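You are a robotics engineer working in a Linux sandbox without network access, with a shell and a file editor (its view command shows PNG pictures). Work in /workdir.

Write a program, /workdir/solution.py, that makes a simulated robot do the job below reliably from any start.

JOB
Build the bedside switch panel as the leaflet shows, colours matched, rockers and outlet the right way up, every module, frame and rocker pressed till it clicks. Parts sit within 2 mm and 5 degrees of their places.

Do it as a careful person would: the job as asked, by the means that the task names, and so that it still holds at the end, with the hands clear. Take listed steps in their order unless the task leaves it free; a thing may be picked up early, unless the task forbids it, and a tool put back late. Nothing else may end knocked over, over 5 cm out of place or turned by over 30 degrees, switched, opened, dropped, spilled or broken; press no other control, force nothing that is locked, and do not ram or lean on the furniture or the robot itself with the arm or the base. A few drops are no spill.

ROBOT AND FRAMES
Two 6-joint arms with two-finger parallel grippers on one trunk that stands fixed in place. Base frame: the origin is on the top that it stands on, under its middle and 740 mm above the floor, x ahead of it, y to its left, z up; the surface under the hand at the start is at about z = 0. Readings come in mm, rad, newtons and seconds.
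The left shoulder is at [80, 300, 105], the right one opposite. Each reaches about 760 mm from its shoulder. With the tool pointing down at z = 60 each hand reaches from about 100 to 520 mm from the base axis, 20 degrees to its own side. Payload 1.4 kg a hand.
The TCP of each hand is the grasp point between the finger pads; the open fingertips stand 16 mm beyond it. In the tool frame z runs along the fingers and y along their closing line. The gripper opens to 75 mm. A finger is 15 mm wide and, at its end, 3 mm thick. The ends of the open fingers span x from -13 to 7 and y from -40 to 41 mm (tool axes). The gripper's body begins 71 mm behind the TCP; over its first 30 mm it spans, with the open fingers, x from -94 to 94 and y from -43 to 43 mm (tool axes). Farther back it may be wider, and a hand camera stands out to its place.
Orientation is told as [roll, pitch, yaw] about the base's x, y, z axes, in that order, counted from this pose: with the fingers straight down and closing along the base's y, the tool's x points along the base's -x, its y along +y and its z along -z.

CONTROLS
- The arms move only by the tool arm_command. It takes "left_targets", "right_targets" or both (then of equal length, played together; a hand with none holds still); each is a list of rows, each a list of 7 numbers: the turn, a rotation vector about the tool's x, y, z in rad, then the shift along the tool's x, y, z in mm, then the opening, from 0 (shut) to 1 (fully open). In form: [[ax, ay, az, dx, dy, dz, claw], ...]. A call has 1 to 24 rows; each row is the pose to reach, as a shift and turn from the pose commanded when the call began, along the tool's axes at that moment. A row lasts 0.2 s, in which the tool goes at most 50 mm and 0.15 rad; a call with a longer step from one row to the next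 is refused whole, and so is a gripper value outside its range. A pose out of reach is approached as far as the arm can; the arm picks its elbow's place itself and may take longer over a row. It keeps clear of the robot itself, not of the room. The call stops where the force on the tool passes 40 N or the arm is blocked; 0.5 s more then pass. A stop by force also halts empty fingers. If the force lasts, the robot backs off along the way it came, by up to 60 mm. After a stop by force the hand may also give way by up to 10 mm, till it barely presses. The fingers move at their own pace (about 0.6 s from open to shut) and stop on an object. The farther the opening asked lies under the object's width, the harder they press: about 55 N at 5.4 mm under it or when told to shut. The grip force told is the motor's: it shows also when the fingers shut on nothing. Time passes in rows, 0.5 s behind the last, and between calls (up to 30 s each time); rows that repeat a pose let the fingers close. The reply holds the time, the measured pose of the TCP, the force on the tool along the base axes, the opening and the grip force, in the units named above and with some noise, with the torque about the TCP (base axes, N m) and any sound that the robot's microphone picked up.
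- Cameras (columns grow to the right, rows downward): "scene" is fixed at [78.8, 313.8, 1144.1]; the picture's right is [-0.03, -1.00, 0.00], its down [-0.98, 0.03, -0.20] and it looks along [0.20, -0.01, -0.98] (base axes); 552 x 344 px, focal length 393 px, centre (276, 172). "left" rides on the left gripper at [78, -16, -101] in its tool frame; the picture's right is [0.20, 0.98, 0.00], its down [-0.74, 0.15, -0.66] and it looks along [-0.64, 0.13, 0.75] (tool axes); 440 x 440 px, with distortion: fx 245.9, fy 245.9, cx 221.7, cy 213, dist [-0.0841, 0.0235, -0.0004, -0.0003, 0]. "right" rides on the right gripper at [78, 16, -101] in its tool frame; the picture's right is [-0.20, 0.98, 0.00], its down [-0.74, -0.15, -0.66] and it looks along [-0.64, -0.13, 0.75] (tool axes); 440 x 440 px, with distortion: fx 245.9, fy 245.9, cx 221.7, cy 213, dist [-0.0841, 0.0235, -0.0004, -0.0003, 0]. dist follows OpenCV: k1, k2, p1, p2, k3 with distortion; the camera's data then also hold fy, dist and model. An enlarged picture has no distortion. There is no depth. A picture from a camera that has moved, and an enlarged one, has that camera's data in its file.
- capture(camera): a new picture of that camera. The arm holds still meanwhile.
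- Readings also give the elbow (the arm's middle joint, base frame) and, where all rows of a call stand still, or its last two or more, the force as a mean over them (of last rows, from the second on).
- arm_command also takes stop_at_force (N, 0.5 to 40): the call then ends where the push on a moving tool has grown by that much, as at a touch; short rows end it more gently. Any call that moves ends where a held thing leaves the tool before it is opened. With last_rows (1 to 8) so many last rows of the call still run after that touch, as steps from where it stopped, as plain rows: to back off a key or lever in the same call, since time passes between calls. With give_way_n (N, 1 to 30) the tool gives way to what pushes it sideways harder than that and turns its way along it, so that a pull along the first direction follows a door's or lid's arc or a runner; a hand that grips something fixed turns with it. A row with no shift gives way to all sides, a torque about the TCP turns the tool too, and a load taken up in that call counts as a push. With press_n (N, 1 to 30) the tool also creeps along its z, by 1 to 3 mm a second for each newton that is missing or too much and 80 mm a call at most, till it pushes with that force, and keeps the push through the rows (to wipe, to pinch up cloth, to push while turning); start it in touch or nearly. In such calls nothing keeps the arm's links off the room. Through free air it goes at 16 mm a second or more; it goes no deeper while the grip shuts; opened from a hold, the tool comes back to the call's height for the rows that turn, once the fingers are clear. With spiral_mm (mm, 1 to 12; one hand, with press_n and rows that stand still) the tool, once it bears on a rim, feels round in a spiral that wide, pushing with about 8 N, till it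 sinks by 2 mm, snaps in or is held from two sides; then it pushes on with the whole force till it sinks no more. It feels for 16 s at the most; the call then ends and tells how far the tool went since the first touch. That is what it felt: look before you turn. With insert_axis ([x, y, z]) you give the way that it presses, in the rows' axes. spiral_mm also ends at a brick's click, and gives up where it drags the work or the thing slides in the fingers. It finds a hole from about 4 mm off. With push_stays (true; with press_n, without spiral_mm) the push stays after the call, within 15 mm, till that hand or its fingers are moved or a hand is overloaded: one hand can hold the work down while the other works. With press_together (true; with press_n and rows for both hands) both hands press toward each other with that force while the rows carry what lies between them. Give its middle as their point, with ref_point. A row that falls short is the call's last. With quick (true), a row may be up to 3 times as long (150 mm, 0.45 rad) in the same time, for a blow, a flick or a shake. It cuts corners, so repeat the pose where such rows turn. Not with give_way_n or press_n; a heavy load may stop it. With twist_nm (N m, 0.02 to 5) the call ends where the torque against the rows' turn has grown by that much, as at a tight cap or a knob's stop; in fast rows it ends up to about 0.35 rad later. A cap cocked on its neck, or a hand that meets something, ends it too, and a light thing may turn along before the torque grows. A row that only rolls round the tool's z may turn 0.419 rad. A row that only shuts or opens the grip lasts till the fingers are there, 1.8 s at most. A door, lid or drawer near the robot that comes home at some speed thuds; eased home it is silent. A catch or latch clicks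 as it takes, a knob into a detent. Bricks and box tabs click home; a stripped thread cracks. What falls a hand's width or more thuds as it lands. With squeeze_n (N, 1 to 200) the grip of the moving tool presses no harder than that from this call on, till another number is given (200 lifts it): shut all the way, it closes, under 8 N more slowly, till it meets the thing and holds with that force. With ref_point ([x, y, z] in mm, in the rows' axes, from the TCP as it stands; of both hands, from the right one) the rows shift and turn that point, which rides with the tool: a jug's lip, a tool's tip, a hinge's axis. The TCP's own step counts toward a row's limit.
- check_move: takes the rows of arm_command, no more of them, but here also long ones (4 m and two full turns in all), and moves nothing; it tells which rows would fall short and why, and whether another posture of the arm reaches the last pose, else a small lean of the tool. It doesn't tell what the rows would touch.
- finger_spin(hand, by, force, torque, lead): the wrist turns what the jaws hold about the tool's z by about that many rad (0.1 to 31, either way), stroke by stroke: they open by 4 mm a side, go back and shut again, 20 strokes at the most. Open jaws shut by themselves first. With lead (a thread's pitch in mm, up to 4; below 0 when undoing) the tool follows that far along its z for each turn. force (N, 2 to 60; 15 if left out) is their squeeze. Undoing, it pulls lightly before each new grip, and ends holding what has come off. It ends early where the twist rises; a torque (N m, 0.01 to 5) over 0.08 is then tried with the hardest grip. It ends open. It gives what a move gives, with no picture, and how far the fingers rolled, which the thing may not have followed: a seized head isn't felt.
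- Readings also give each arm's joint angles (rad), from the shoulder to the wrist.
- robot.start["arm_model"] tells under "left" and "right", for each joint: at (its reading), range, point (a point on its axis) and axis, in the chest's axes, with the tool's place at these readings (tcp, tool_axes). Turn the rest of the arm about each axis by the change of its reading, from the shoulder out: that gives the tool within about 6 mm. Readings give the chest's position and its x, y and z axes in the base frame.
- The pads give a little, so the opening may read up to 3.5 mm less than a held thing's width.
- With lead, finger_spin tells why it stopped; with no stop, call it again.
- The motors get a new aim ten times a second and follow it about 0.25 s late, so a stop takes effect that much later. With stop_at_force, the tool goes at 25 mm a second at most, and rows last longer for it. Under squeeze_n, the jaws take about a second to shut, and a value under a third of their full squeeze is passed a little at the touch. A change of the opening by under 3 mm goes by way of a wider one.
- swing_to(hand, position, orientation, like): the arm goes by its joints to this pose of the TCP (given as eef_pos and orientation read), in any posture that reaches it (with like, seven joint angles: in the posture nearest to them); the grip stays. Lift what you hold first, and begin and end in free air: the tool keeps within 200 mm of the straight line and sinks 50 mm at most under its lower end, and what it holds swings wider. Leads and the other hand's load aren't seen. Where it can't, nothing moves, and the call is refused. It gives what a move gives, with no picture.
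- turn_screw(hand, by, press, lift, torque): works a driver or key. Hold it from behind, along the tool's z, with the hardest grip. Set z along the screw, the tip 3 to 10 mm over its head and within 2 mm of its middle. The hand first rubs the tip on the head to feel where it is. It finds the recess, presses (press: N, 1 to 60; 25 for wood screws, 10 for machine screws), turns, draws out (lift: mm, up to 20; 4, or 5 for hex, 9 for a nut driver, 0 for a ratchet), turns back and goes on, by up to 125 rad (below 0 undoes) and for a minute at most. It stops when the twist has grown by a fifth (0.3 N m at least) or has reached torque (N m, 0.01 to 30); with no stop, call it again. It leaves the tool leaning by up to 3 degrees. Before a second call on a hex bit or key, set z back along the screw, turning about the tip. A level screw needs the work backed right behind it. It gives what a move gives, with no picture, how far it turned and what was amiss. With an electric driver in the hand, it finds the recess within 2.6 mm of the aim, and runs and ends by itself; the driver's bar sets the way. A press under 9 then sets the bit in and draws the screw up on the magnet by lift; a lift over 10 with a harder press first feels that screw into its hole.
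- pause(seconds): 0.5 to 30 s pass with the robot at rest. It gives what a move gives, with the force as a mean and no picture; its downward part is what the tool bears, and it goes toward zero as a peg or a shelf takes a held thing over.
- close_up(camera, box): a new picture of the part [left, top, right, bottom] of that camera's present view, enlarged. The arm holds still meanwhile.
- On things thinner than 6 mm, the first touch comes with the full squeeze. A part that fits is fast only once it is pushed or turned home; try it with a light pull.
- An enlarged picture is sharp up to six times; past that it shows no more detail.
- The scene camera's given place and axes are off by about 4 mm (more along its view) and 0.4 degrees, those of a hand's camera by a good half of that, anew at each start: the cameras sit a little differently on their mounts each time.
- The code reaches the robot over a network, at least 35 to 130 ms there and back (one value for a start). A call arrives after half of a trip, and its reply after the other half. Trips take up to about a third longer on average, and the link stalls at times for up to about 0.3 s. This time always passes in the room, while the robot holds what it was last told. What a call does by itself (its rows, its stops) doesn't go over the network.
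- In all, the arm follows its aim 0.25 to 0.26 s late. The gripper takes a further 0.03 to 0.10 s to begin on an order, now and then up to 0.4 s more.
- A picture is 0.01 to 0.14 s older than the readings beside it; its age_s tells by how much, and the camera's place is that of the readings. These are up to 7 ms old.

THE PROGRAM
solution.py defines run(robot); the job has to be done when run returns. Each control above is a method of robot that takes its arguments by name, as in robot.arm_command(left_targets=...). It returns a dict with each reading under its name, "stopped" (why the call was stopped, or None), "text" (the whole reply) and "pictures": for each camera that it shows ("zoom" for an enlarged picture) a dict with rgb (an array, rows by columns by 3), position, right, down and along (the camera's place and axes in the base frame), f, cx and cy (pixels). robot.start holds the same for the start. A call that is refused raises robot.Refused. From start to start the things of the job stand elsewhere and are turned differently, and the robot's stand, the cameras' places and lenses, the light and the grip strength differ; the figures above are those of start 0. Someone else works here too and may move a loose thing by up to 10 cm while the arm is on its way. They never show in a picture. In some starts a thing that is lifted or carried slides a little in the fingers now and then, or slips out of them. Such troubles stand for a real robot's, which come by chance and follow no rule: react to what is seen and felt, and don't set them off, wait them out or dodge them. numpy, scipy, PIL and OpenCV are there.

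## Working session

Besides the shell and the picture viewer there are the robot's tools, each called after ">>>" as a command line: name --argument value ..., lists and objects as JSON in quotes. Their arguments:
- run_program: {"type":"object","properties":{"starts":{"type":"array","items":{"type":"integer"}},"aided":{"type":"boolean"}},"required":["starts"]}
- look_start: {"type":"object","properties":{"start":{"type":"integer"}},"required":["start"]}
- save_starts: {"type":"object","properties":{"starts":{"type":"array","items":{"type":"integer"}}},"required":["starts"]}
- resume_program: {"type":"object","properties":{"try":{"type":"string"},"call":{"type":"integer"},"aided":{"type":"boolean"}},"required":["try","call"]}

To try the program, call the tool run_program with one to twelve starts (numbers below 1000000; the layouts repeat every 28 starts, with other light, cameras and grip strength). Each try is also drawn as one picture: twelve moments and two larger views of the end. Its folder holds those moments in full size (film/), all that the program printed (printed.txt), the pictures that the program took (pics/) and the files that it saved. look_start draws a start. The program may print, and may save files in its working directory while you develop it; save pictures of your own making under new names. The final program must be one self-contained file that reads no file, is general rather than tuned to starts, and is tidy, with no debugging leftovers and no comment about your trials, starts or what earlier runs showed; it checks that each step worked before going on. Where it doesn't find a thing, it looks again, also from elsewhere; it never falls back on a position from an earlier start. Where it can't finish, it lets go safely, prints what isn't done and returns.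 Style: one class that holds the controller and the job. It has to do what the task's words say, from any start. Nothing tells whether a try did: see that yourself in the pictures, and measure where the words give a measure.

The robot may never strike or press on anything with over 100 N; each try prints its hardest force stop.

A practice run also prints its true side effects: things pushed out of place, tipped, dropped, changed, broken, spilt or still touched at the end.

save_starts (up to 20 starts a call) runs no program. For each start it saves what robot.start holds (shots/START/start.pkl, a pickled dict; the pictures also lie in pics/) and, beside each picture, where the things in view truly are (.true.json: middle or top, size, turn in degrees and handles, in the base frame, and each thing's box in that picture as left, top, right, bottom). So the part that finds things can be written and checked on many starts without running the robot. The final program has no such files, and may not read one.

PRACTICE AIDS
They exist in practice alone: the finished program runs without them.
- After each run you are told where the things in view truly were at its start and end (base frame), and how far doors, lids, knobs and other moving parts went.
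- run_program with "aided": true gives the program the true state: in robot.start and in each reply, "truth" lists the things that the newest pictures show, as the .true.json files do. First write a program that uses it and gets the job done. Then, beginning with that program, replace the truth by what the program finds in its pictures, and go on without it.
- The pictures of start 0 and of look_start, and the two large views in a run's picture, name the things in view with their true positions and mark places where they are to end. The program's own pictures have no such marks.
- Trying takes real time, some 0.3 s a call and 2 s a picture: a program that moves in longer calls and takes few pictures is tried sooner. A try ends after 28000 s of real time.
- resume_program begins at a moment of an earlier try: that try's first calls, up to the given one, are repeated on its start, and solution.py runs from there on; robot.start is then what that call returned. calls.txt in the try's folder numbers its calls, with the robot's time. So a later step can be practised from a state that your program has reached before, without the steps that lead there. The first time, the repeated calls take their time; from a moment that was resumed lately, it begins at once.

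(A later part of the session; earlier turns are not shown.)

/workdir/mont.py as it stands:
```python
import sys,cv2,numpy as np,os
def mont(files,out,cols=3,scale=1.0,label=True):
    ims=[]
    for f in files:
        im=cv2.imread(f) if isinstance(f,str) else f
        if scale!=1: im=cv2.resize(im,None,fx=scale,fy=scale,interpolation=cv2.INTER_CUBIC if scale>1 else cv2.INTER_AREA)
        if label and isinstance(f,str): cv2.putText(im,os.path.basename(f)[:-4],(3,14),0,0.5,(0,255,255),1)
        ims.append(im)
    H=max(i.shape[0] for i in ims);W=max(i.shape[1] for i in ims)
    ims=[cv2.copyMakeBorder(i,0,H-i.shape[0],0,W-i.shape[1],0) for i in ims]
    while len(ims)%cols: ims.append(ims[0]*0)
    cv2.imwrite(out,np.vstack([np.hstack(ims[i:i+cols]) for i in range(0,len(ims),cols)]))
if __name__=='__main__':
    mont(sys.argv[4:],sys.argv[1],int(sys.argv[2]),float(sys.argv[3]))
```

>>> run_program --starts '[280000,280002,280004,280005,280007,280009,280010,280011,280014,280015,280016,280017]' --aided false

```text
start 280000: the program ran to its end; ended at 1084 s after 512 calls; force stops 0; side effects: none; picture: runs/043_start280000/film.png
truly, at the start (base frame, mm): switch box middle [250.0, 321.0, 26.0], turned -84.0 degrees; red switch module middle [127.0, 571.0, 18.0], turned 118.0 degrees; do-not-disturb rocker middle [218.0, 23.0, 5.0], turned 79.0 degrees; green switch module middle [395.0, 684.0, 18.0], turned -112.0 degrees; make-up-room rocker middle [232.0, 67.0, 5.0], turned -98.0 degrees; blue switch module middle [393.0, 522.0, 18.0], turned -175.0 degrees; bed lamp rocker middle [284.0, -18.0, 5.0], turned -47.0 degrees; yellow switch module middle [189.0, 586.0, 18.0], turned 16.0 degrees; desk lamp rocker middle [347.0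, 57.0, 5.0], turned -114.0 degrees; grey switch module middle [330.0, 564.0, 18.0], turned -94.0 degrees; master rocker middle [434.0, -19.0, 5.0], turned 40.0 degrees; outlet module middle [283.0, 646.0, 18.0], turned 104.0 degrees; cover frame middle [474.0, 519.0, 6.0], turned 102.0 degrees; cover frame middle [415.0, 385.0, 6.0], turned -95.0 degrees; cover frame middle [416.0, 254.0, 6.0], turned -97.0 degrees; cover frame middle [446.0, 133.0, 6.0], turned -93.0 degrees
truly, at the end (base frame, mm): switch box middle [250.0, 321.0, 26.0], turned -84.0 degrees; do-not-disturb rocker middle [234.0, 460.0, 65.0], turned -84.0 degrees; green switch module middle [237.0, 438.0, 46.0], turned -84.0 degrees; make-up-room rocker middle [237.0, 438.0, 65.0], turned -84.0 degrees; bed lamp rocker middle [244.0, 375.0, 65.0], turned -83.0 degrees; desk lamp rocker middle [247.0, 352.0, 65.0], turned -83.0 degrees; grey switch module middle [255.0, 278.0, 46.0], turned 96.0 degrees; master rocker middle [255.0, 278.0, 65.0], turned -84.0 degrees; outlet module middle [265.0, 193.0, 46.0], turned -83.0 degrees; cover frame middle [236.0, 449.0, 58.0], turned 97.0 degrees; cover frame middle [245.0, 364.0, 58.0], turned 96.0 degrees; cover frame middle [255.0, 278.0, 58.0], turned 96.0 degrees; cover frame middle [265.0, 193.0, 58.0], turned -174.0 degrees; drip grid middle [322.0, -123.0, 13.0], turned 0.0 degrees; leaflet middle [646.0, 301.0, 133.0], turned -90.0 degrees; conditioner bottle middle [332.0, -195.0, 65.0], turned -90.0 degrees
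grey rocker: the spot for it is not free
The panel is built.

start 280002: the program ran to its end; ended at 1198 s after 536 calls; force stops 0; side effects: none; picture: runs/043_start280002/film.png
truly, at the start (base frame, mm): switch box middle [314.0, 313.0, 26.0], turned -88.0 degrees; do-not-disturb rocker middle [276.0, -4.0, 5.0], turned -20.0 degrees; green switch module middle [554.0, 646.0, 18.0], turned -45.0 degrees; make-up-room rocker middle [193.0, 141.0, 5.0], turned -174.0 degrees; blue switch module middle [483.0, 558.0, 18.0], turned 93.0 degrees; bed lamp rocker middle [207.0, 20.0, 5.0], turned 31.0 degrees; desk lamp rocker middle [316.0, 66.0, 5.0], turned 116.0 degrees; grey switch module middle [323.0, 580.0, 18.0], turned 69.0 degrees; master rocker middle [383.0, 45.0, 5.0], turned -105.0 degrees; outlet module middle [407.0, 653.0, 18.0], turned -2.0 degrees; cover frame middle [478.0, 473.0, 6.0], turned 89.0 degrees; cover frame middle [437.0, 368.0, 6.0], turned -90.0 degrees; cover frame middle [454.0, 257.0, 6.0], turned 71.0 degrees; cover frame middle [444.0, 134.0, 6.0], turned -85.0 degrees; brown pump head middle [411.0, -270.0, 9.0], turned -90.0 degrees; body wash bottle middle [412.0, -195.0, 65.0], turned -90.0 degrees
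truly, at the end (base frame, mm): switch box middle [314.0, 313.0, 26.0], turned -88.0 degrees; red switch module middle [310.0, 454.0, 46.0], turned 92.0 degrees; do-not-disturb rocker middle [310.0, 454.0, 65.0], turned -89.0 degrees; green switch module middle [311.0, 431.0, 46.0], turned 92.0 degrees; make-up-room rocker middle [311.0, 431.0, 65.0], turned -89.0 degrees; blue switch module middle [313.0, 368.0, 46.0], turned -88.0 degrees; bed lamp rocker middle [313.0, 368.0, 65.0], turned -89.0 degrees; yellow switch module middle [313.0, 345.0, 46.0], turned 92.0 degrees; desk lamp rocker middle [313.0, 345.0, 65.0], turned -89.0 degrees; grey switch module middle [315.0, 270.0, 46.0], turned -88.0 degrees; master rocker middle [315.0, 270.0, 65.0], turned -88.0 degrees; outlet module middle [318.0, 184.0, 46.0], turned -89.0 degrees; cover frame middle [310.0, 442.0, 58.0], turned 92.0 degrees; cover frame middle [313.0, 356.0, 58.0], turned -178.0 degrees; cover frame middle [315.0, 270.0, 58.0], turned -88.0 degrees; cover frame middle [318.0, 184.0, 58.0], turned -179.0 degrees
The panel is built.

start 280004: the program ran to its end; ended at 1217 s after 571 calls; force stops 0; side effects: none; picture: runs/043_start280004/film.png
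truly, at the start (base frame, mm): switch box middle [287.0, 304.0, 26.0], turned -90.0 degrees; red switch module middle [288.0, 566.0, 18.0], turned -1.0 degrees; do-not-disturb rocker middle [446.0, 58.0, 5.0], turned -109.0 degrees; green switch module middle [349.0, 661.0, 18.0], turned 51.0 degrees; make-up-room rocker middle [155.0, 99.0, 5.0], turned 40.0 degrees; blue switch module middle [481.0, 594.0, 18.0], turned -172.0 degrees; bed lamp rocker middle [180.0, -46.0, 5.0], turned -104.0 degrees; yellow switch module middle [87.0, 539.0, 18.0], turned 61.0 degrees; desk lamp rocker middle [374.0, 22.0, 5.0], turned 171.0 degrees; grey switch module middle [347.0, 582.0, 18.0], turned -95.0 degrees; master rocker middle [515.0, 31.0, 5.0], turned -110.0 degrees; outlet module middle [201.0, 590.0, 18.0], turned -67.0 degrees; cover frame middle [437.0, 482.0, 6.0], turned -90.0 degrees; cover frame middle [440.0, 365.0, 6.0], turned -98.0 degrees; cover frame middle [445.0, 254.0, 6.0], turned -94.0 degrees; cover frame middle [457.0, 142.0, 6.0], turned -86.0 degrees
truly, at the end (base frame, mm): switch box middle [287.0, 304.0, 26.0], turned -90.0 degrees; red switch module middle [286.0, 445.0, 46.0], turned 90.0 degrees; do-not-disturb rocker middle [286.0, 445.0, 65.0], turned -88.0 degrees; green switch module middle [287.0, 422.0, 46.0], turned -90.0 degrees; make-up-room rocker middle [286.0, 422.0, 65.0], turned -89.0 degrees; blue switch module middle [287.0, 359.0, 46.0], turned -89.0 degrees; bed lamp rocker middle [287.0, 359.0, 65.0], turned -90.0 degrees; yellow switch module middle [287.0, 336.0, 46.0], turned -90.0 degrees; desk lamp rocker middle [287.0, 336.0, 65.0], turned -90.0 degrees; grey switch module middle [287.0, 261.0, 46.0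], turned 90.0 degrees; master rocker middle [287.0, 261.0, 65.0], turned -91.0 degrees; outlet module middle [288.0, 175.0, 46.0], turned -90.0 degrees; cover frame middle [287.0, 433.0, 58.0], turned -180.0 degrees; cover frame middle [287.0, 347.0, 58.0], turned -179.0 degrees; cover frame middle [287.0, 261.0, 58.0], turned -89.0 degrees; cover frame middle [288.0, 175.0, 58.0], turned -90.0 degrees
The panel is built.

start 280005: the program ran to its end; ended at 1352 s after 644 calls; force stops 0; side effects: none; picture: runs/043_start280005/film.png
truly, at the start (base frame, mm): switch box middle [278.0, 326.0, 26.0], turned -89.0 degrees; red switch module middle [217.0, 582.0, 18.0], turned 53.0 degrees; do-not-disturb rocker middle [344.0, -33.0, 5.0], turned -79.0 degrees; green switch module middle [580.0, 633.0, 18.0], turned 74.0 degrees; make-up-room rocker middle [148.0, 75.0, 5.0], turned 15.0 degrees; blue switch module middle [447.0, 587.0, 18.0], turned 133.0 degrees; bed lamp rocker middle [207.0, -53.0, 5.0], turned -123.0 degrees; yellow switch module middle [225.0, 684.0, 18.0], turned 111.0 degrees; desk lamp rocker middle [276.0, 18.0, 5.0], turned -127.0 degrees; grey switch module middle [371.0, 595.0, 18.0], turned -74.0 degrees; master rocker middle [477.0, 14.0, 5.0], turned -83.0 degrees; outlet module middle [329.0, 671.0, 18.0], turned -107.0 degrees; cover frame middle [427.0, 481.0, 6.0], turned -83.0 degrees; cover frame middle [437.0, 368.0, 6.0], turned -90.0 degrees; cover frame middle [431.0, 250.0, 6.0], turned 20.0 degrees; cover frame middle [476.0, 122.0, 6.0], turned -97.0 degrees
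truly, at the end (base frame, mm): switch box middle [278.0, 326.0, 26.0], turned -89.0 degrees; red switch module middle [275.0, 466.0, 46.0], turned 92.0 degrees; do-not-disturb rocker middle [275.0, 466.0, 65.0], turned -88.0 degrees; green switch module middle [275.0, 443.0, 46.0], turned 92.0 degrees; make-up-room rocker middle [275.0, 443.0, 65.0], turned -88.0 degrees; blue switch module middle [277.0, 380.0, 46.0], turned -88.0 degrees; bed lamp rocker middle [277.0, 381.0, 65.0], turned -88.0 degrees; yellow switch module middle [278.0, 357.0, 46.0], turned -88.0 degrees; desk lamp rocker middle [278.0, 357.0, 65.0], turned -88.0 degrees; grey switch module middle [279.0, 283.0, 46.0], turned 92.0 degrees; master rocker middle [279.0, 283.0, 65.0], turned -89.0 degrees; outlet module middle [282.0, 197.0, 46.0], turned -89.0 degrees; cover frame middle [275.0, 455.0, 58.0], turned -88.0 degrees; cover frame middle [277.0, 369.0, 58.0], turned -179.0 degrees; cover frame middle [279.0, 283.0, 58.0], turned -89.0 degrees; cover frame middle [282.0, 197.0, 58.0], turned 91.0 degrees
green module: the fingers met something
green module: the fingers met something
green module: the fingers met something
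The panel is built.

start 280007: the program ran to its end; ended at 1102 s after 539 calls; force stops 0; side effects: none; picture: runs/043_start280007/film.png
truly, at the start (base frame, mm): switch box middle [278.0, 320.0, 26.0], turned -88.0 degrees; red switch module middle [260.0, 591.0, 18.0], turned -112.0 degrees; do-not-disturb rocker middle [399.0, -28.0, 5.0], turned 61.0 degrees; green switch module middle [547.0, 676.0, 18.0], turned 88.0 degrees; make-up-room rocker middle [153.0, 140.0, 5.0], turned -86.0 degrees; blue switch module middle [479.0, 569.0, 18.0], turned 77.0 degrees; bed lamp rocker middle [322.0, -29.0, 5.0], turned -86.0 degrees; yellow switch module middle [145.0, 605.0, 18.0], turned -106.0 degrees; desk lamp rocker middle [375.0, 97.0, 5.0], turned -86.0 degrees; grey switch module middle [412.0, 580.0, 18.0], turned -85.0 degrees; master rocker middle [496.0, 44.0, 5.0], turned 9.0 degrees; outlet module middle [340.0, 662.0, 18.0], turned 165.0 degrees; cover frame middle [465.0, 487.0, 6.0], turned -103.0 degrees; cover frame middle [432.0, 363.0, 6.0], turned 173.0 degrees; cover frame middle [461.0, 250.0, 6.0], turned -90.0 degrees; cover frame middle [459.0, 146.0, 6.0], turned -1.0 degrees
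truly, at the end (base frame, mm): switch box middle [279.0, 320.0, 26.0], turned -88.0 degrees; do-not-disturb rocker middle [274.0, 460.0, 65.0], turned -88.0 degrees; make-up-room rocker middle [275.0, 438.0, 65.0], turned -88.0 degrees; blue switch module middle [277.0, 374.0, 46.0], turned 92.0 degrees; bed lamp rocker middle [277.0, 375.0, 65.0], turned -89.0 degrees; desk lamp rocker middle [278.0, 352.0, 65.0], turned -88.0 degrees; grey switch module middle [280.0, 277.0, 46.0], turned 92.0 degrees; master rocker middle [280.0, 277.0, 65.0], turned -89.0 degrees; outlet module middle [282.0, 191.0, 46.0], turned -88.0 degrees; cover frame middle [275.0, 449.0, 58.0], turned -88.0 degrees; cover frame middle [277.0, 363.0, 58.0], turned 2.0 degrees; cover frame middle [280.0, 277.0, 58.0], turned -88.0 degrees; cover frame middle [282.0, 191.0, 58.0], turned 2.0 degrees; drip grid middle [322.0, -123.0, 13.0], turned 0.0 degrees; shampoo bottle middle [252.0, -195.0, 65.0], turned -90.0 degrees; conditioner bottle middle [332.0, -195.0, 65.0], turned -90.0 degrees
The panel is built.

start 280009: the program ran to its end; ended at 1070 s after 521 calls; force stops 0; side effects: none; picture: runs/043_start280009/film.png
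truly, at the start (base frame, mm): switch box middle [282.0, 317.0, 26.0], turned -99.0 degrees; red switch module middle [161.0, 568.0, 18.0], turned -82.0 degrees; do-not-disturb rocker middle [335.0, -23.0, 5.0], turned 136.0 degrees; green switch module middle [416.0, 680.0, 18.0], turned -63.0 degrees; make-up-room rocker middle [247.0, 37.0, 5.0], turned -11.0 degrees; blue switch module middle [518.0, 597.0, 18.0], turned -97.0 degrees; bed lamp rocker middle [170.0, 47.0, 5.0], turned 5.0 degrees; yellow switch module middle [136.0, 633.0, 18.0], turned -69.0 degrees; desk lamp rocker middle [317.0, 69.0, 5.0], turned 33.0 degrees; grey switch module middle [323.0, 563.0, 18.0], turned -173.0 degrees; master rocker middle [452.0, 20.0, 5.0], turned -70.0 degrees; outlet module middle [287.0, 630.0, 18.0], turned -6.0 degrees; cover frame middle [441.0, 491.0, 6.0], turned -89.0 degrees; cover frame middle [434.0, 380.0, 6.0], turned -90.0 degrees; cover frame middle [433.0, 246.0, 6.0], turned -86.0 degrees; cover frame middle [436.0, 144.0, 6.0], turned -90.0 degrees
truly, at the end (base frame, mm): switch box middle [282.0, 317.0, 26.0], turned -99.0 degrees; red switch module middle [304.0, 456.0, 46.0], turned -99.0 degrees; do-not-disturb rocker middle [304.0, 456.0, 65.0], turned -100.0 degrees; green switch module middle [300.0, 433.0, 46.0], turned 81.0 degrees; make-up-room rocker middle [300.0, 433.0, 65.0], turned -99.0 degrees; blue switch module middle [291.0, 371.0, 46.0], turned 81.0 degrees; bed lamp rocker middle [291.0, 371.0, 65.0], turned -99.0 degrees; yellow switch module middle [287.0, 348.0, 46.0], turned -99.0 degrees; desk lamp rocker middle [287.0, 348.0, 65.0], turned -98.0 degrees; grey switch module middle [276.0, 274.0, 46.0],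 turned 81.0 degrees; master rocker middle [276.0, 274.0, 65.0], turned -99.0 degrees; outlet module middle [263.0, 189.0, 46.0], turned -98.0 degrees; cover frame middle [302.0, 445.0, 58.0], turned -99.0 degrees; cover frame middle [289.0, 359.0, 58.0], turned -99.0 degrees; cover frame middle [276.0, 274.0, 58.0], turned -99.0 degrees; cover frame middle [263.0, 189.0, 58.0], turned -98.0 degrees
The panel is built.

start 280010: the program ran to its end; ended at 1346 s after 607 calls; force stops 0; side effects: none; picture: runs/043_start280010/film.png
truly, at the start (base frame, mm): switch box middle [269.0, 117.0, 26.0], turned -89.0 degrees; red switch module middle [221.0, 379.0, 18.0], turned -99.0 degrees; do-not-disturb rocker middle [328.0, -230.0, 5.0], turned 80.0 degrees; green switch module middle [471.0, 422.0, 18.0], turned -163.0 degrees; make-up-room rocker middle [210.0, -121.0, 5.0], turned 110.0 degrees; blue switch module middle [407.0, 380.0, 18.0], turned -87.0 degrees; bed lamp rocker middle [226.0, -226.0, 5.0], turned -72.0 degrees; yellow switch module middle [188.0, 457.0, 18.0], turned -111.0 degrees; desk lamp rocker middle [281.0, -166.0, 5.0], turned -160.0 degrees; grey switch module middle [325.0, 365.0, 18.0], turned -107.0 degrees; master rocker middle [452.0, -190.0, 5.0], turned -110.0 degrees; outlet module middle [366.0, 454.0, 18.0], turned -91.0 degrees; cover frame middle [422.0, 292.0, 6.0], turned -85.0 degrees; cover frame middle [399.0, 166.0, 6.0], turned -97.0 degrees; cover frame middle [457.0, 50.0, 6.0], turned -90.0 degrees; cover frame middle [439.0, -72.0, 6.0], turned -86.0 degrees
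truly, at the end (base frame, mm): switch box middle [269.0, 117.0, 26.0], turned -89.0 degrees; red switch module middle [266.0, 258.0, 46.0], turned 91.0 degrees; do-not-disturb rocker middle [266.0, 258.0, 65.0], turned -89.0 degrees; green switch module middle [267.0, 235.0, 46.0], turned 91.0 degrees; make-up-room rocker middle [267.0, 235.0, 65.0], turned -89.0 degrees; blue switch module middle [268.0, 172.0, 46.0], turned 91.0 degrees; bed lamp rocker middle [268.0, 172.0, 65.0], turned -91.0 degrees; yellow switch module middle [269.0, 149.0, 46.0], turned -89.0 degrees; desk lamp rocker middle [269.0, 149.0, 65.0], turned -89.0 degrees; grey switch module middle [270.0, 74.0, 46.0], turned 91.0 degrees; master rocker middle [270.0, 74.0, 65.0], turned -89.0 degrees; outlet module middle [272.0, -12.0, 46.0], turned -89.0 degrees; cover frame middle [266.0, 246.0, 58.0], turned -179.0 degrees; cover frame middle [268.0, 160.0, 58.0], turned 91.0 degrees; cover frame middle [270.0, 74.0, 58.0], turned -89.0 degrees; cover frame middle [272.0, -12.0, 58.0], turned -89.0 degrees
The panel is built.

start 280011: the program ran to its end; ended at 1248 s after 557 calls; force stops 0; side effects: none; picture: runs/043_start280011/film.png
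truly, at the start (base frame, mm): switch box middle [294.0, 302.0, 26.0], turned -90.0 degrees; red switch module middle [82.0, 455.0, 18.0], turned 169.0 degrees; do-not-disturb rocker middle [221.0, -62.0, 5.0], turned 9.0 degrees; green switch module middle [347.0, 584.0, 18.0], turned -15.0 degrees; make-up-room rocker middle [171.0, 101.0, 5.0], turned 126.0 degrees; blue switch module middle [483.0, 569.0, 18.0], turned -28.0 degrees; bed lamp rocker middle [288.0, -4.0, 5.0], turned 152.0 degrees; yellow switch module middle [293.0, 566.0, 18.0], turned 6.0 degrees; desk lamp rocker middle [242.0, 67.0, 5.0], turned -128.0 degrees; grey switch module middle [206.0, 584.0, 18.0], turned 29.0 degrees; master rocker middle [423.0, -27.0, 5.0], turned -114.0 degrees; outlet module middle [343.0, 679.0, 18.0], turned -95.0 degrees; cover frame middle [480.0, 479.0, 6.0], turned -90.0 degrees; cover frame middle [434.0, 377.0, 6.0], turned -88.0 degrees; cover frame middle [450.0, 243.0, 6.0], turned 94.0 degrees; cover frame middle [443.0, 131.0, 6.0], turned -86.0 degrees
truly, at the end (base frame, mm): switch box middle [294.0, 302.0, 26.0], turned -90.0 degrees; do-not-disturb rocker middle [294.0, 443.0, 65.0], turned -90.0 degrees; make-up-room rocker middle [294.0, 420.0, 65.0], turned -90.0 degrees; blue switch module middle [294.0, 357.0, 46.0], turned 90.0 degrees; bed lamp rocker middle [294.0, 357.0, 65.0], turned -90.0 degrees; desk lamp rocker middle [294.0, 334.0, 65.0], turned -90.0 degrees; grey switch module middle [294.0, 259.0, 46.0], turned -90.0 degrees; master rocker middle [294.0, 259.0, 65.0], turned -90.0 degrees; outlet module middle [294.0, 173.0, 46.0], turned -90.0 degrees; cover frame middle [294.0, 431.0, 58.0], turned -90.0 degrees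; cover frame middle [294.0, 345.0, 58.0], turned -180.0 degrees; cover frame middle [294.0, 259.0, 58.0], turned 0.0 degrees; cover frame middle [294.0, 173.0, 58.0], turned 180.0 degrees; drip grid middle [322.0, -123.0, 13.0], turned 0.0 degrees; shampoo bottle middle [252.0, -195.0, 65.0], turned -90.0 degrees; conditioner bottle middle [332.0, -195.0, 65.0], turned -90.0 degrees
The panel is built.

start 280014: the program ran to its end; ended at 1273 s after 573 calls; force stops 0; side effects: none; picture: runs/043_start280014/film.png
truly, at the start (base frame, mm): switch box middle [301.0, 61.0, 26.0], turned -92.0 degrees; red switch module middle [166.0, 225.0, 18.0], turned 66.0 degrees; do-not-disturb rocker middle [379.0, -290.0, 5.0], turned 48.0 degrees; green switch module middle [403.0, 426.0, 18.0], turned 52.0 degrees; make-up-room rocker middle [149.0, -99.0, 5.0], turned 171.0 degrees; blue switch module middle [480.0, 335.0, 18.0], turned -89.0 degrees; bed lamp rocker middle [141.0, -242.0, 5.0], turned 134.0 degrees; yellow switch module middle [266.0, 319.0, 18.0], turned -89.0 degrees; desk lamp rocker middle [287.0, -269.0, 5.0], turned 139.0 degrees; grey switch module middle [342.0, 304.0, 18.0], turned -87.0 degrees; master rocker middle [479.0, -270.0, 5.0], turned -96.0 degrees; outlet module middle [326.0, 383.0, 18.0], turned 44.0 degrees; cover frame middle [450.0, 238.0, 6.0], turned -77.0 degrees; cover frame middle [476.0, 111.0, 6.0], turned -92.0 degrees; cover frame middle [479.0, 0.0, 6.0], turned -84.0 degrees; cover frame middle [454.0, -109.0, 6.0], turned -81.0 degrees
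truly, at the end (base frame, mm): switch box middle [301.0, 61.0, 26.0], turned -92.0 degrees; do-not-disturb rocker middle [306.0, 202.0, 65.0], turned -93.0 degrees; make-up-room rocker middle [305.0, 179.0, 65.0], turned -92.0 degrees; bed lamp rocker middle [303.0, 116.0, 65.0], turned -92.0 degrees; yellow switch module middle [302.0, 93.0, 46.0], turned 88.0 degrees; desk lamp rocker middle [302.0, 93.0, 65.0], turned -92.0 degrees; grey switch module middle [300.0, 18.0, 46.0], turned 88.0 degrees; master rocker middle [300.0, 18.0, 65.0], turned -92.0 degrees; outlet module middle [297.0, -68.0, 46.0], turned -92.0 degrees; cover frame middle [306.0, 190.0, 58.0], turned 178.0 degrees; cover frame middle [303.0, 104.0, 58.0], turned 88.0 degrees; cover frame middle [300.0, 18.0, 58.0], turned 178.0 degrees; cover frame middle [297.0, -68.0, 58.0], turned -92.0 degrees; drip grid middle [322.0, -373.0, 13.0], turned 0.0 degrees; conditioner bottle middle [332.0, -445.0, 65.0], turned -90.0 degrees; body wash bottle middle [412.0, -445.0, 65.0], turned -90.0 degrees
green rocker: left arm: stopped in row 4 (left hand): the held thing left the tool; the commanded pose is now the measured one
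blue rocker: the spot for it is not free
The panel is built.

start 280015: the program ran to its end; ended at 1205 s after 558 calls; force stops 0; side effects: none; picture: runs/043_start280015/film.png
truly, at the start (base frame, mm): switch box middle [275.0, 314.0, 26.0], turned -98.0 degrees; red switch module middle [143.0, 506.0, 18.0], turned -124.0 degrees; do-not-disturb rocker middle [405.0, -58.0, 5.0], turned -87.0 degrees; green switch module middle [432.0, 669.0, 18.0], turned -159.0 degrees; make-up-room rocker middle [104.0, 87.0, 5.0], turned 100.0 degrees; blue switch module middle [440.0, 609.0, 18.0], turned -105.0 degrees; bed lamp rocker middle [276.0, -43.0, 5.0], turned 142.0 degrees; yellow switch module middle [173.0, 668.0, 18.0], turned -31.0 degrees; desk lamp rocker middle [277.0, 57.0, 5.0], turned -19.0 degrees; grey switch module middle [310.0, 589.0, 18.0], turned 60.0 degrees; master rocker middle [469.0, 9.0, 5.0], turned -29.0 degrees; outlet module middle [256.0, 674.0, 18.0], turned -176.0 degrees; cover frame middle [435.0, 499.0, 6.0], turned -89.0 degrees; cover frame middle [432.0, 378.0, 6.0], turned -94.0 degrees; cover frame middle [417.0, 261.0, 6.0], turned -89.0 degrees; cover frame middle [426.0, 145.0, 6.0], turned -88.0 degrees
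truly, at the end (base frame, mm): switch box middle [275.0, 314.0, 26.0], turned -98.0 degrees; red switch module middle [293.0, 453.0, 46.0], turned -98.0 degrees; do-not-disturb rocker middle [293.0, 453.0, 65.0], turned -98.0 degrees; green switch module middle [290.0, 430.0, 47.0], turned -98.0 degrees; make-up-room rocker middle [290.0, 430.0, 66.0], turned -98.0 degrees; blue switch module middle [282.0, 367.0, 46.0], turned -98.0 degrees; bed lamp rocker middle [282.0, 367.0, 65.0], turned -98.0 degrees; yellow switch module middle [279.0, 345.0, 46.0], turned -98.0 degrees; desk lamp rocker middle [279.0, 345.0, 65.0], turned -98.0 degrees; grey switch module middle [269.0, 271.0, 46.0], turned -98.0 degrees; master rocker middle [269.0, 271.0, 65.0], turned -98.0 degrees; outlet module middle [258.0, 186.0, 46.0], turned -98.0 degrees; cover frame middle [292.0, 441.0, 58.0], turned -98.0 degrees; cover frame middle [280.0, 356.0, 58.0], turned -98.0 degrees; cover frame middle [269.0, 271.0, 58.0], turned 172.0 degrees; cover frame middle [258.0, 186.0, 58.0], turned -98.0 degrees
The panel is built.

start 280016: the program ran to its end; ended at 1171 s after 561 calls; force stops 0; side effects: none; picture: runs/043_start280016/film.png
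truly, at the start (base frame, mm): switch box middle [284.0, 303.0, 26.0], turned -87.0 degrees; red switch module middle [174.0, 541.0, 18.0], turned 35.0 degrees; do-not-disturb rocker middle [310.0, -56.0, 5.0], turned 13.0 degrees; green switch module middle [506.0, 638.0, 18.0], turned -31.0 degrees; make-up-room rocker middle [260.0, 65.0, 5.0], turned 91.0 degrees; blue switch module middle [432.0, 585.0, 18.0], turned -85.0 degrees; bed lamp rocker middle [161.0, -13.0, 5.0], turned -162.0 degrees; yellow switch module middle [281.0, 643.0, 18.0], turned -2.0 degrees; desk lamp rocker middle [358.0, 76.0, 5.0], turned -105.0 degrees; grey switch module middle [331.0, 571.0, 18.0], turned 119.0 degrees; master rocker middle [446.0, 22.0, 5.0], turned -71.0 degrees; outlet module middle [363.0, 665.0, 18.0], turned 7.0 degrees; cover frame middle [445.0, 488.0, 6.0], turned -92.0 degrees; cover frame middle [457.0, 356.0, 6.0], turned -96.0 degrees; cover frame middle [459.0, 237.0, 6.0], turned -80.0 degrees; cover frame middle [472.0, 127.0, 6.0], turned -178.0 degrees
truly, at the end (base frame, mm): switch box middle [284.0, 303.0, 26.0], turned -87.0 degrees; red switch module middle [276.0, 443.0, 47.0], turned 94.0 degrees; do-not-disturb rocker middle [276.0, 443.0, 66.0], turned -87.0 degrees; green switch module middle [277.0, 420.0, 46.0], turned 94.0 degrees; make-up-room rocker middle [277.0, 420.0, 65.0], turned -87.0 degrees; blue switch module middle [281.0, 357.0, 46.0], turned 94.0 degrees; bed lamp rocker middle [281.0, 357.0, 65.0], turned -86.0 degrees; yellow switch module middle [282.0, 335.0, 46.0], turned 94.0 degrees; desk lamp rocker middle [282.0, 335.0, 65.0], turned -85.0 degrees; grey switch module middle [287.0, 260.0, 46.0], turned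 -87.0 degrees; master rocker middle [287.0, 260.0, 65.0], turned -87.0 degrees; outlet module middle [292.0, 174.0, 46.0], turned -87.0 degrees; cover frame middle [276.0, 432.0, 58.0], turned -86.0 degrees; cover frame middle [281.0, 346.0, 58.0], turned 93.0 degrees; cover frame middle [287.0, 260.0, 58.0], turned -177.0 degrees; cover frame middle [292.0, 174.0, 58.0], turned -176.0 degrees
The panel is built.

start 280017: the program ran to its end; ended at 1218 s after 572 calls; force stops 0; side effects: none; picture: runs/043_start280017/film.png
truly, at the start (base frame, mm): switch box middle [247.0, -8.0, 26.0], turned -109.0 degrees; red switch module middle [248.0, 263.0, 18.0], turned -65.0 degrees; do-not-disturb rocker middle [376.0, -326.0, 5.0], turned -163.0 degrees; green switch module middle [371.0, 315.0, 18.0], turned 136.0 degrees; make-up-room rocker middle [227.0, -260.0, 5.0], turned 163.0 degrees; blue switch module middle [392.0, 240.0, 18.0], turned 171.0 degrees; bed lamp rocker middle [301.0, -324.0, 5.0], turned 85.0 degrees; yellow switch module middle [305.0, 364.0, 18.0], turned -166.0 degrees; desk lamp rocker middle [366.0, -248.0, 5.0], turned -17.0 degrees; grey switch module middle [336.0, 248.0, 18.0], turned -81.0 degrees; master rocker middle [468.0, -266.0, 5.0], turned -9.0 degrees; outlet module middle [226.0, 342.0, 18.0], turned -84.0 degrees; cover frame middle [469.0, 174.0, 6.0], turned 173.0 degrees; cover frame middle [426.0, 67.0, 6.0], turned -90.0 degrees; cover frame middle [457.0, -45.0, 6.0], turned -96.0 degrees; cover frame middle [462.0, -161.0, 6.0], turned -82.0 degrees
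truly, at the end (base frame, mm): switch box middle [247.0, -8.0, 26.0], turned -109.0 degrees; do-not-disturb rocker middle [293.0, 125.0, 65.0], turned -109.0 degrees; make-up-room rocker middle [285.0, 104.0, 65.0], turned -109.0 degrees; bed lamp rocker middle [265.0, 44.0, 65.0], turned -109.0 degrees; yellow switch module middle [257.0, 22.0, 46.0], turned 71.0 degrees; desk lamp rocker middle [257.0, 22.0, 65.0], turned -109.0 degrees; grey switch module middle [233.0, -48.0, 46.0], turned 71.0 degrees; master rocker middle [233.0, -48.0, 65.0], turned -109.0 degrees; outlet module middle [205.0, -130.0, 46.0], turned -109.0 degrees; cover frame middle [289.0, 114.0, 58.0], turned -19.0 degrees; cover frame middle [261.0, 33.0, 58.0], turned 161.0 degrees; cover frame middle [233.0, -48.0, 58.0], turned -109.0 degrees; cover frame middle [205.0, -130.0, 58.0], turned 161.0 degrees; drip grid middle [322.0, -423.0, 13.0], turned 0.0 degrees; leaflet middle [640.0, -7.0, 133.0], turned -89.0 degrees; body wash bottle middle [412.0, -495.0, 65.0], turned -90.0 degrees
The panel is built.
```

```bash
cd /workdir; ls runs/043_start280005/pics | grep png | tr '\n' ' ' | cut -c1-1800; echo; sed -n '55,135p' runs/043_start280005/calls.txt | awk '{printf "%s:%s:%s ",$1,$2,$4}'; ls runs/043_start280005/film; cat tail.py
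```

```text
000_left.png 000_right.png 000_scene.png 006_zoom.png 008_left.png 015_left.png 016_zoom.png 017_zoom.png 018_zoom.png 019_zoom.png 024_left.png 025_zoom.png 026_zoom.png 036_zoom.png 039_right.png 040_zoom.png 041_zoom.png 044_right.png 045_zoom.png 054_left.png 058_left.png 065_left.png 072_left.png 081_right.png 084_right.png 085_zoom.png 093_zoom.png 099_zoom.png 103_zoom.png 107_zoom.png 109_zoom.png 131_zoom.png 135_zoom.png 142_zoom.png 149_zoom.png 159_zoom.png 160_left.png 161_zoom.png 166_zoom.png 172_zoom.png 184_zoom.png 190_zoom.png 193_zoom.png 196_zoom.png 198_zoom.png 200_zoom.png 220_zoom.png 225_zoom.png 230_zoom.png 232_zoom.png 234_zoom.png 256_zoom.png 261_zoom.png 271_zoom.png 276_zoom.png 281_zoom.png 284_zoom.png 287_zoom.png 291_zoom.png 294_zoom.png 296_zoom.png 318_zoom.png 319_left.png 325_left.png 326_zoom.png 327_zoom.png 330_zoom.png 337_zoom.png 341_zoom.png 344_zoom.png 348_zoom.png 361_zoom.png 367_zoom.png 378_zoom.png 384_zoom.png 388_zoom.png 391_zoom.png 407_zoom.png 412_zoom.png 415_zoom.png 417_zoom.png 421_zoom.png 423_zoom.png 438_zoom.png 444_zoom.png 447_zoom.png 450_zoom.png 467_zoom.png 472_zoom.png 475_zoom.png 477_zoom.png 479_zoom.png 496_zoom.png 501_zoom.png 505_zoom.png 509_zoom.png 511_zoom.png 528_zoom.png 534_zoom.png 547_zoom.png 552_zoom.png 557_zoom.png 560_zoom.png 576_zoom.png 581_zoom.png 586_zoom.png 588_zoom.png 590_zoom.png 593_zoom.png 598_zoom.png 615_zoom.png 620_zoom.png 623_zoom.png 626_zoom.png 628_zoom.png 649_zoom.png 654_zoom.png 657_zoom.png 659_zoom.png 676_zoom.png 681_zoom.png 684_zoom.png 686_zoom.png 689_zoom.png 

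55:101.4:arm_command 56:105.4:arm_command 57:105.4:capture 58:106.0:check_move 59:111.6:arm_command 60:114.3:arm_command 61:114.4:check_move 62:119.8:arm_command 63:122.5:arm_command 64:122.6:capture 65:123.0:check_move 66:125.8:arm_command 67:125.9:capture 68:126.3:close_up 69:126.4:check_move 70:131.8:arm_command 71:134.5:arm_command 72:134.6:check_move 73:140.0:arm_command 74:140.0:close_up 75:145.3:arm_command 76:147.6:arm_command 77:149.2:arm_command 78:150.9:arm_command 79:151.0:close_up 80:151.2:check_move 81:155.0:arm_command 82:155.0:close_up 83:160.3:arm_command 84:165.5:arm_command 85:165.6:close_up 86:170.9:arm_command 87:170.9:close_up 88:175.1:arm_command 89:177.8:arm_command 90:179.0:arm_command 91:180.1:arm_command 92:181.3:arm_command 93:182.5:arm_command 94:183.6:arm_command 95:184.8:arm_command 96:185.9:arm_command 97:187.1:arm_command 98:188.3:arm_command 99:189.8:arm_command 100:191.4:arm_command 101:193.0:arm_command 102:193.3:check_move 103:194.2:arm_command 104:199.6:arm_command 105:200.6:arm_command 106:200.6:close_up 107:201.0:check_move 108:202.5:arm_command 109:205.1:arm_command 110:205.2:close_up 111:210.4:arm_command 112:212.8:arm_command 113:213.1:check_move 114:214.9:arm_command 115:217.5:arm_command 116:217.5:close_up 117:222.7:arm_command 118:225.1:arm_command 119:225.4:check_move 120:227.2:arm_command 121:230.0:arm_command 122:230.0:close_up 123:235.2:arm_command 124:240.4:arm_command 125:242.8:arm_command 126:243.1:check_move 127:244.9:arm_command 128:250.4:arm_command 129:252.3:arm_command 130:252.4:close_up 131:252.5:capture 132:253.3:close_up 133:254.2:check_move 134:256.1:arm_command 135:261.5:arm_command 00_0s.png
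01_40s.png
02_96s.png
03_145s.png
04_210s.png
05_301s.png
06_467s.png
07_651s.png
08_803s.png
09_942s.png
10_1164s.png
11_1352s.png


# ---- development logging (not part of the final program)
import pickle, time, traceback, os, sys
np.set_printoptions(precision=2, suppress=True, linewidth=200)
NAMES={'red switch module':'red module','green switch module':'green module','blue switch module':'blue module','yellow switch module':'yellow module','grey switch module':'grey module','outlet module':'outlet','do-not-disturb rocker':'red rocker','make-up-room rocker':'green rocker','bed lamp rocker':'blue rocker','desk lamp rocker':'yellow rocker','master rocker':'grey rocker','switch box':'box'}
class Dev: f=None; b=None; truth={}; frames=[]; views=[]; calls=0; t=0; fits=[]; depth=0; t0=time.time()
def log(*a):
    Dev.f.write('%4d %5.0f '%(Dev.calls,Dev.t)+'  '*Dev.depth+' '.join(str(x) for x in a)+'\n'); Dev.f.flush()
def note_truth(r):
    if r.get('truth'):
        fr=[t for t in r['truth'] if t['name']=='cover frame']
        Dev.frames=fr or Dev.frames
        for t in r['truth']:
            if t['name'] in NAMES: Dev.truth[NAMES[t['name']]]=t
def vs_truth(name,T):
    if T is None: return 'None'
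    t=Dev.truth.get(name)
    if name.startswith('frame') and Dev.frames: t=min(Dev.frames,key=lambda t:norm(np.array(t['centre'][:2])-T[:2,3]))
    s='(%.0f %.0f %.0f %.0fdeg up %.2f)'%(*T[:3,3],np.degrees(yaw_of(T)),T[2,2])
    T=T@pose(place=(0,0,6 if name.startswith('frame') else 5 if 'rocker' in name else 18))
    if t:
        m=90 if name.startswith('frame') else 180 if 'module' in name else 360
        s+=' err %.1f %.1f %.1fdeg foot %.0f tilt %s'%(*(T[:2,3]-t['centre'][:2]),(np.degrees(yaw_of(T))-t['yaw']+m/2)%m-m/2,t['foot_top_z'][0],t['tilt'])
    return s
class Spy:
    def __init__(s,r): s.r=r; s.start=r.start; s.Refused=r.Refused; note_truth(r.start)
    def __getattr__(s,n):
        def call(**k):
            Dev.calls+=1
            try: r=getattr(s.r,n)(**k)
            except s.Refused as e: log('REFUSED',n,e); raise
            Dev.t=r.get('t',Dev.t); note_truth(r)
            odd={a:b for a,b in r.items() if not a.startswith(('left_','right_','chest')) and 'joints allow' not in a and 'of its own' not in a and a not in ('t','text','pictures','truth','taken','head pan, tilt','stops so far') and b is not None and not (n=='check_move' and 'short' not in r['text'])}
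            if odd: log('!',n,str(odd)[:400])
            return r
        return call
_fit,_likeness=fit,likeness
def fit(view,model,guess,cov,others=(),front=None,**k):
    r=_fit(view,model,guess,cov,others,front,**k); g=gap(guess,r.T)
    log('fit v%d n%d score %.2f len %.0f step'%(getattr(view,'no',-1),len(model.points),r.score,r.length),g[:3].round(1),np.degrees(g[3:]).round(1))
    if hasattr(view,'no'): Dev.views[view.no]['fits'].append(dict(T=r.T,guess=guess,cov=cov,n=len(model.points),score=r.score,pixels=getattr(r,'pixels',[]),found=getattr(r,'found',[]),covariance=r.covariance,tool=view.tool,eye=view.T.copy()))
    return r
def likeness(view,part,T):
    r=_likeness(view,part,T); log('likeness',part.name,'%.2f'%r); return r
def brief(x):
    if isinstance(x,np.ndarray): return '(%.0f %.0f %.0f)'%tuple(x[:3,3]) if x.shape==(4,4) else str(x.round(2))
    if isinstance(x,Record): return getattr(x,'name','v%s'%getattr(x,'no',''))
    return str(x) if isinstance(x,(str,int,float,bool,type(None))) else '.'
def wrap(name,after=None,enter=True):
    f=getattr(PanelBuilder,name,None)
    if f is None: return
    def g(self,*a,**k):
        if enter: log(name,*map(brief,a)); Dev.depth+=1
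        try: r=f(self,*a,**k)
        except Exception as e:
            if enter: log('raised',repr(e)[:200])
            raise
        finally:
            if enter: Dev.depth-=1
        if after: after(self,r,*a,**k)
        return r
    setattr(PanelBuilder,name,g)
def a_look(b,v,hand,*a,**k):
    v.no=len(Dev.views); arm=b.arms[hand]
    Dev.views.append(dict(no=v.no,call=Dev.calls,hand=hand,q=b.posture(hand),w=b.width(hand),rgb=v.rgb.astype(np.uint8),f=v.f,centre=v.centre,k=v.k,T=v.T.copy(),mount=v.mount.copy(),tool=v.tool,fits=[],truth=dict(Dev.truth),frames=list(Dev.frames),state=b.state.copy(),doubt=b.doubt.copy(),load=arm.load and arm.load.name,held=getattr(arm,'held',None),seated=[p.name for p in b.parts if p.seated]))
    d=Dev.views[-1]; cv2.imwrite('view%03d.png'%v.no,d.pop('rgb')[...,::-1])
    log('look v%d'%v.no,hand,'f %.0f'%v.f)
def a_settle(b,r,hand,T,*a,**k):
    g=gap(T,b.tool(hand)); log('settled miss',g[:3].round(1),np.degrees(g[3:]).round(1),'bias',(1000*b.arms[hand].bias).round().astype(int))
def a_stroke(b,r,hand,T,h,f,p,*a,**k):
    g=gap(T,b.tool(hand)); log('stroke to h %.1f F %.1f: at'%(np.ravel(h)[-1],np.ravel(f)[-1]),g[:3].round(1),np.degrees(g[3:]).round(1),'force',b.reply[hand+'_contact_force'],'w',b.width(hand))
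def a_load(b,r,hand,*a,**k):
    arm=b.arms[hand]; g=gap(inv(arm.load.tried[-1].grasp.T),arm.held); log('held off',g[:3].round(1),np.degrees(g[3:]).round(1))
wrap('look',a_look,False); wrap('settle',a_settle,False); wrap('stroke',a_stroke,False); wrap('sight_load',a_load,False)
wrap('learn',lambda b,r,*a:log('box',vs_truth('box',b.box),'errs',np.degrees(b.state[ERRORS[b.active]][:8]).round(1),b.state[ERRORS[b.active]][8:].round()),False)
wrap('recognise',lambda b,r,v,p,*a,**k:log('recognise',p.name,r and '%.2f'%r.merit,vs_truth(p.name,r and r.seen)),False)
wrap('note',lambda b,r,s:log('note',s.part.name,'%.2f'%s.merit,vs_truth(s.part.name,s.part.pose)),False)
wrap('measure_mount',lambda b,r,h:log('mount',b.arms[h].shift),False)
wrap('grip',lambda b,r,h,o:log('grip',o,'->',b.width(h)),False)
wrap('travel',lambda b,r,h,q,*a,**k:log('travelled',h,q.round(2),b.tool(h)[:3,3].round()),False)
wrap('best_way',lambda b,r,ways,T,bl,*a:a or r and log('way',r.hand,'z',r.grip[:3,2],'y',r.grip[:3,1],'at',r.grip[:3,3].round(),'open',r.opening,'effort %.1f rest %.1f'%(r.effort,r.rest)),False)
for n in ('survey','take','put_down','insert','press','line_up','finish','lose','resync','inspect','search','hunt','deliver','approach','free_spot','scan','remove','twist_off','release','bear_down'): wrap(n)
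_run=run
def run(robot):
    Dev.f=open('dev.txt','w')
    try: _run(Spy(robot))
    except Exception: log(traceback.format_exc()); print(traceback.format_exc()[-600:])
    finally:
        log('real time %.0f cpu %.0f'%(time.time()-Dev.t0,time.process_time())); pickle.dump(Dev.views,open('views.pkl','wb'))
```

View /workdir/runs/043_start280005/film.png

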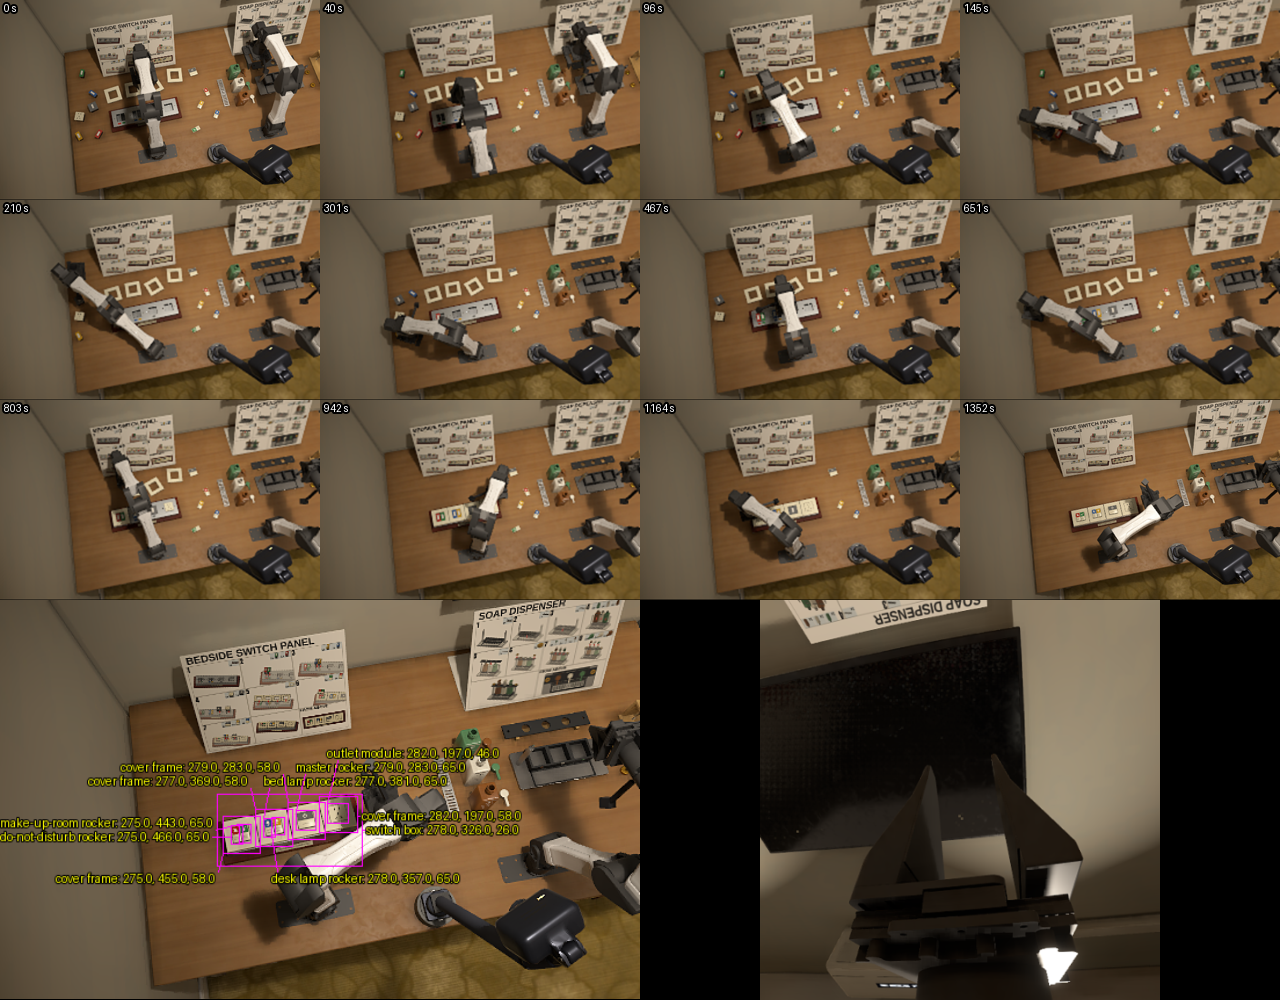

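```bash
cd /workdir && P=runs/043_start280005/pics; python3 mont.py v/o.png 4 0.8 $P/131_zoom.png $P/135_zoom.png $P/142_zoom.png $P/149_zoom.png $P/159_zoom.png $P/160_left.png $P/166_zoom.png $P/172_zoom.png; grep -l "fingers met" runs/0[3-4]*/printed.txt | xargs grep -c "fingers met"; grep -l "not free" runs/0[3-4]*/printed.txt | xargs grep -c "not free"
```

```text
runs/031_start77/printed.txt:2
runs/035_start75/printed.txt:3
runs/043_start280005/printed.txt:3
runs/037_start112/printed.txt:1
runs/038_start112/printed.txt:1
runs/038_start132/printed.txt:1
runs/039_start50420/printed.txt:1
runs/043_start280000/printed.txt:1
runs/043_start280014/printed.txt:1
```

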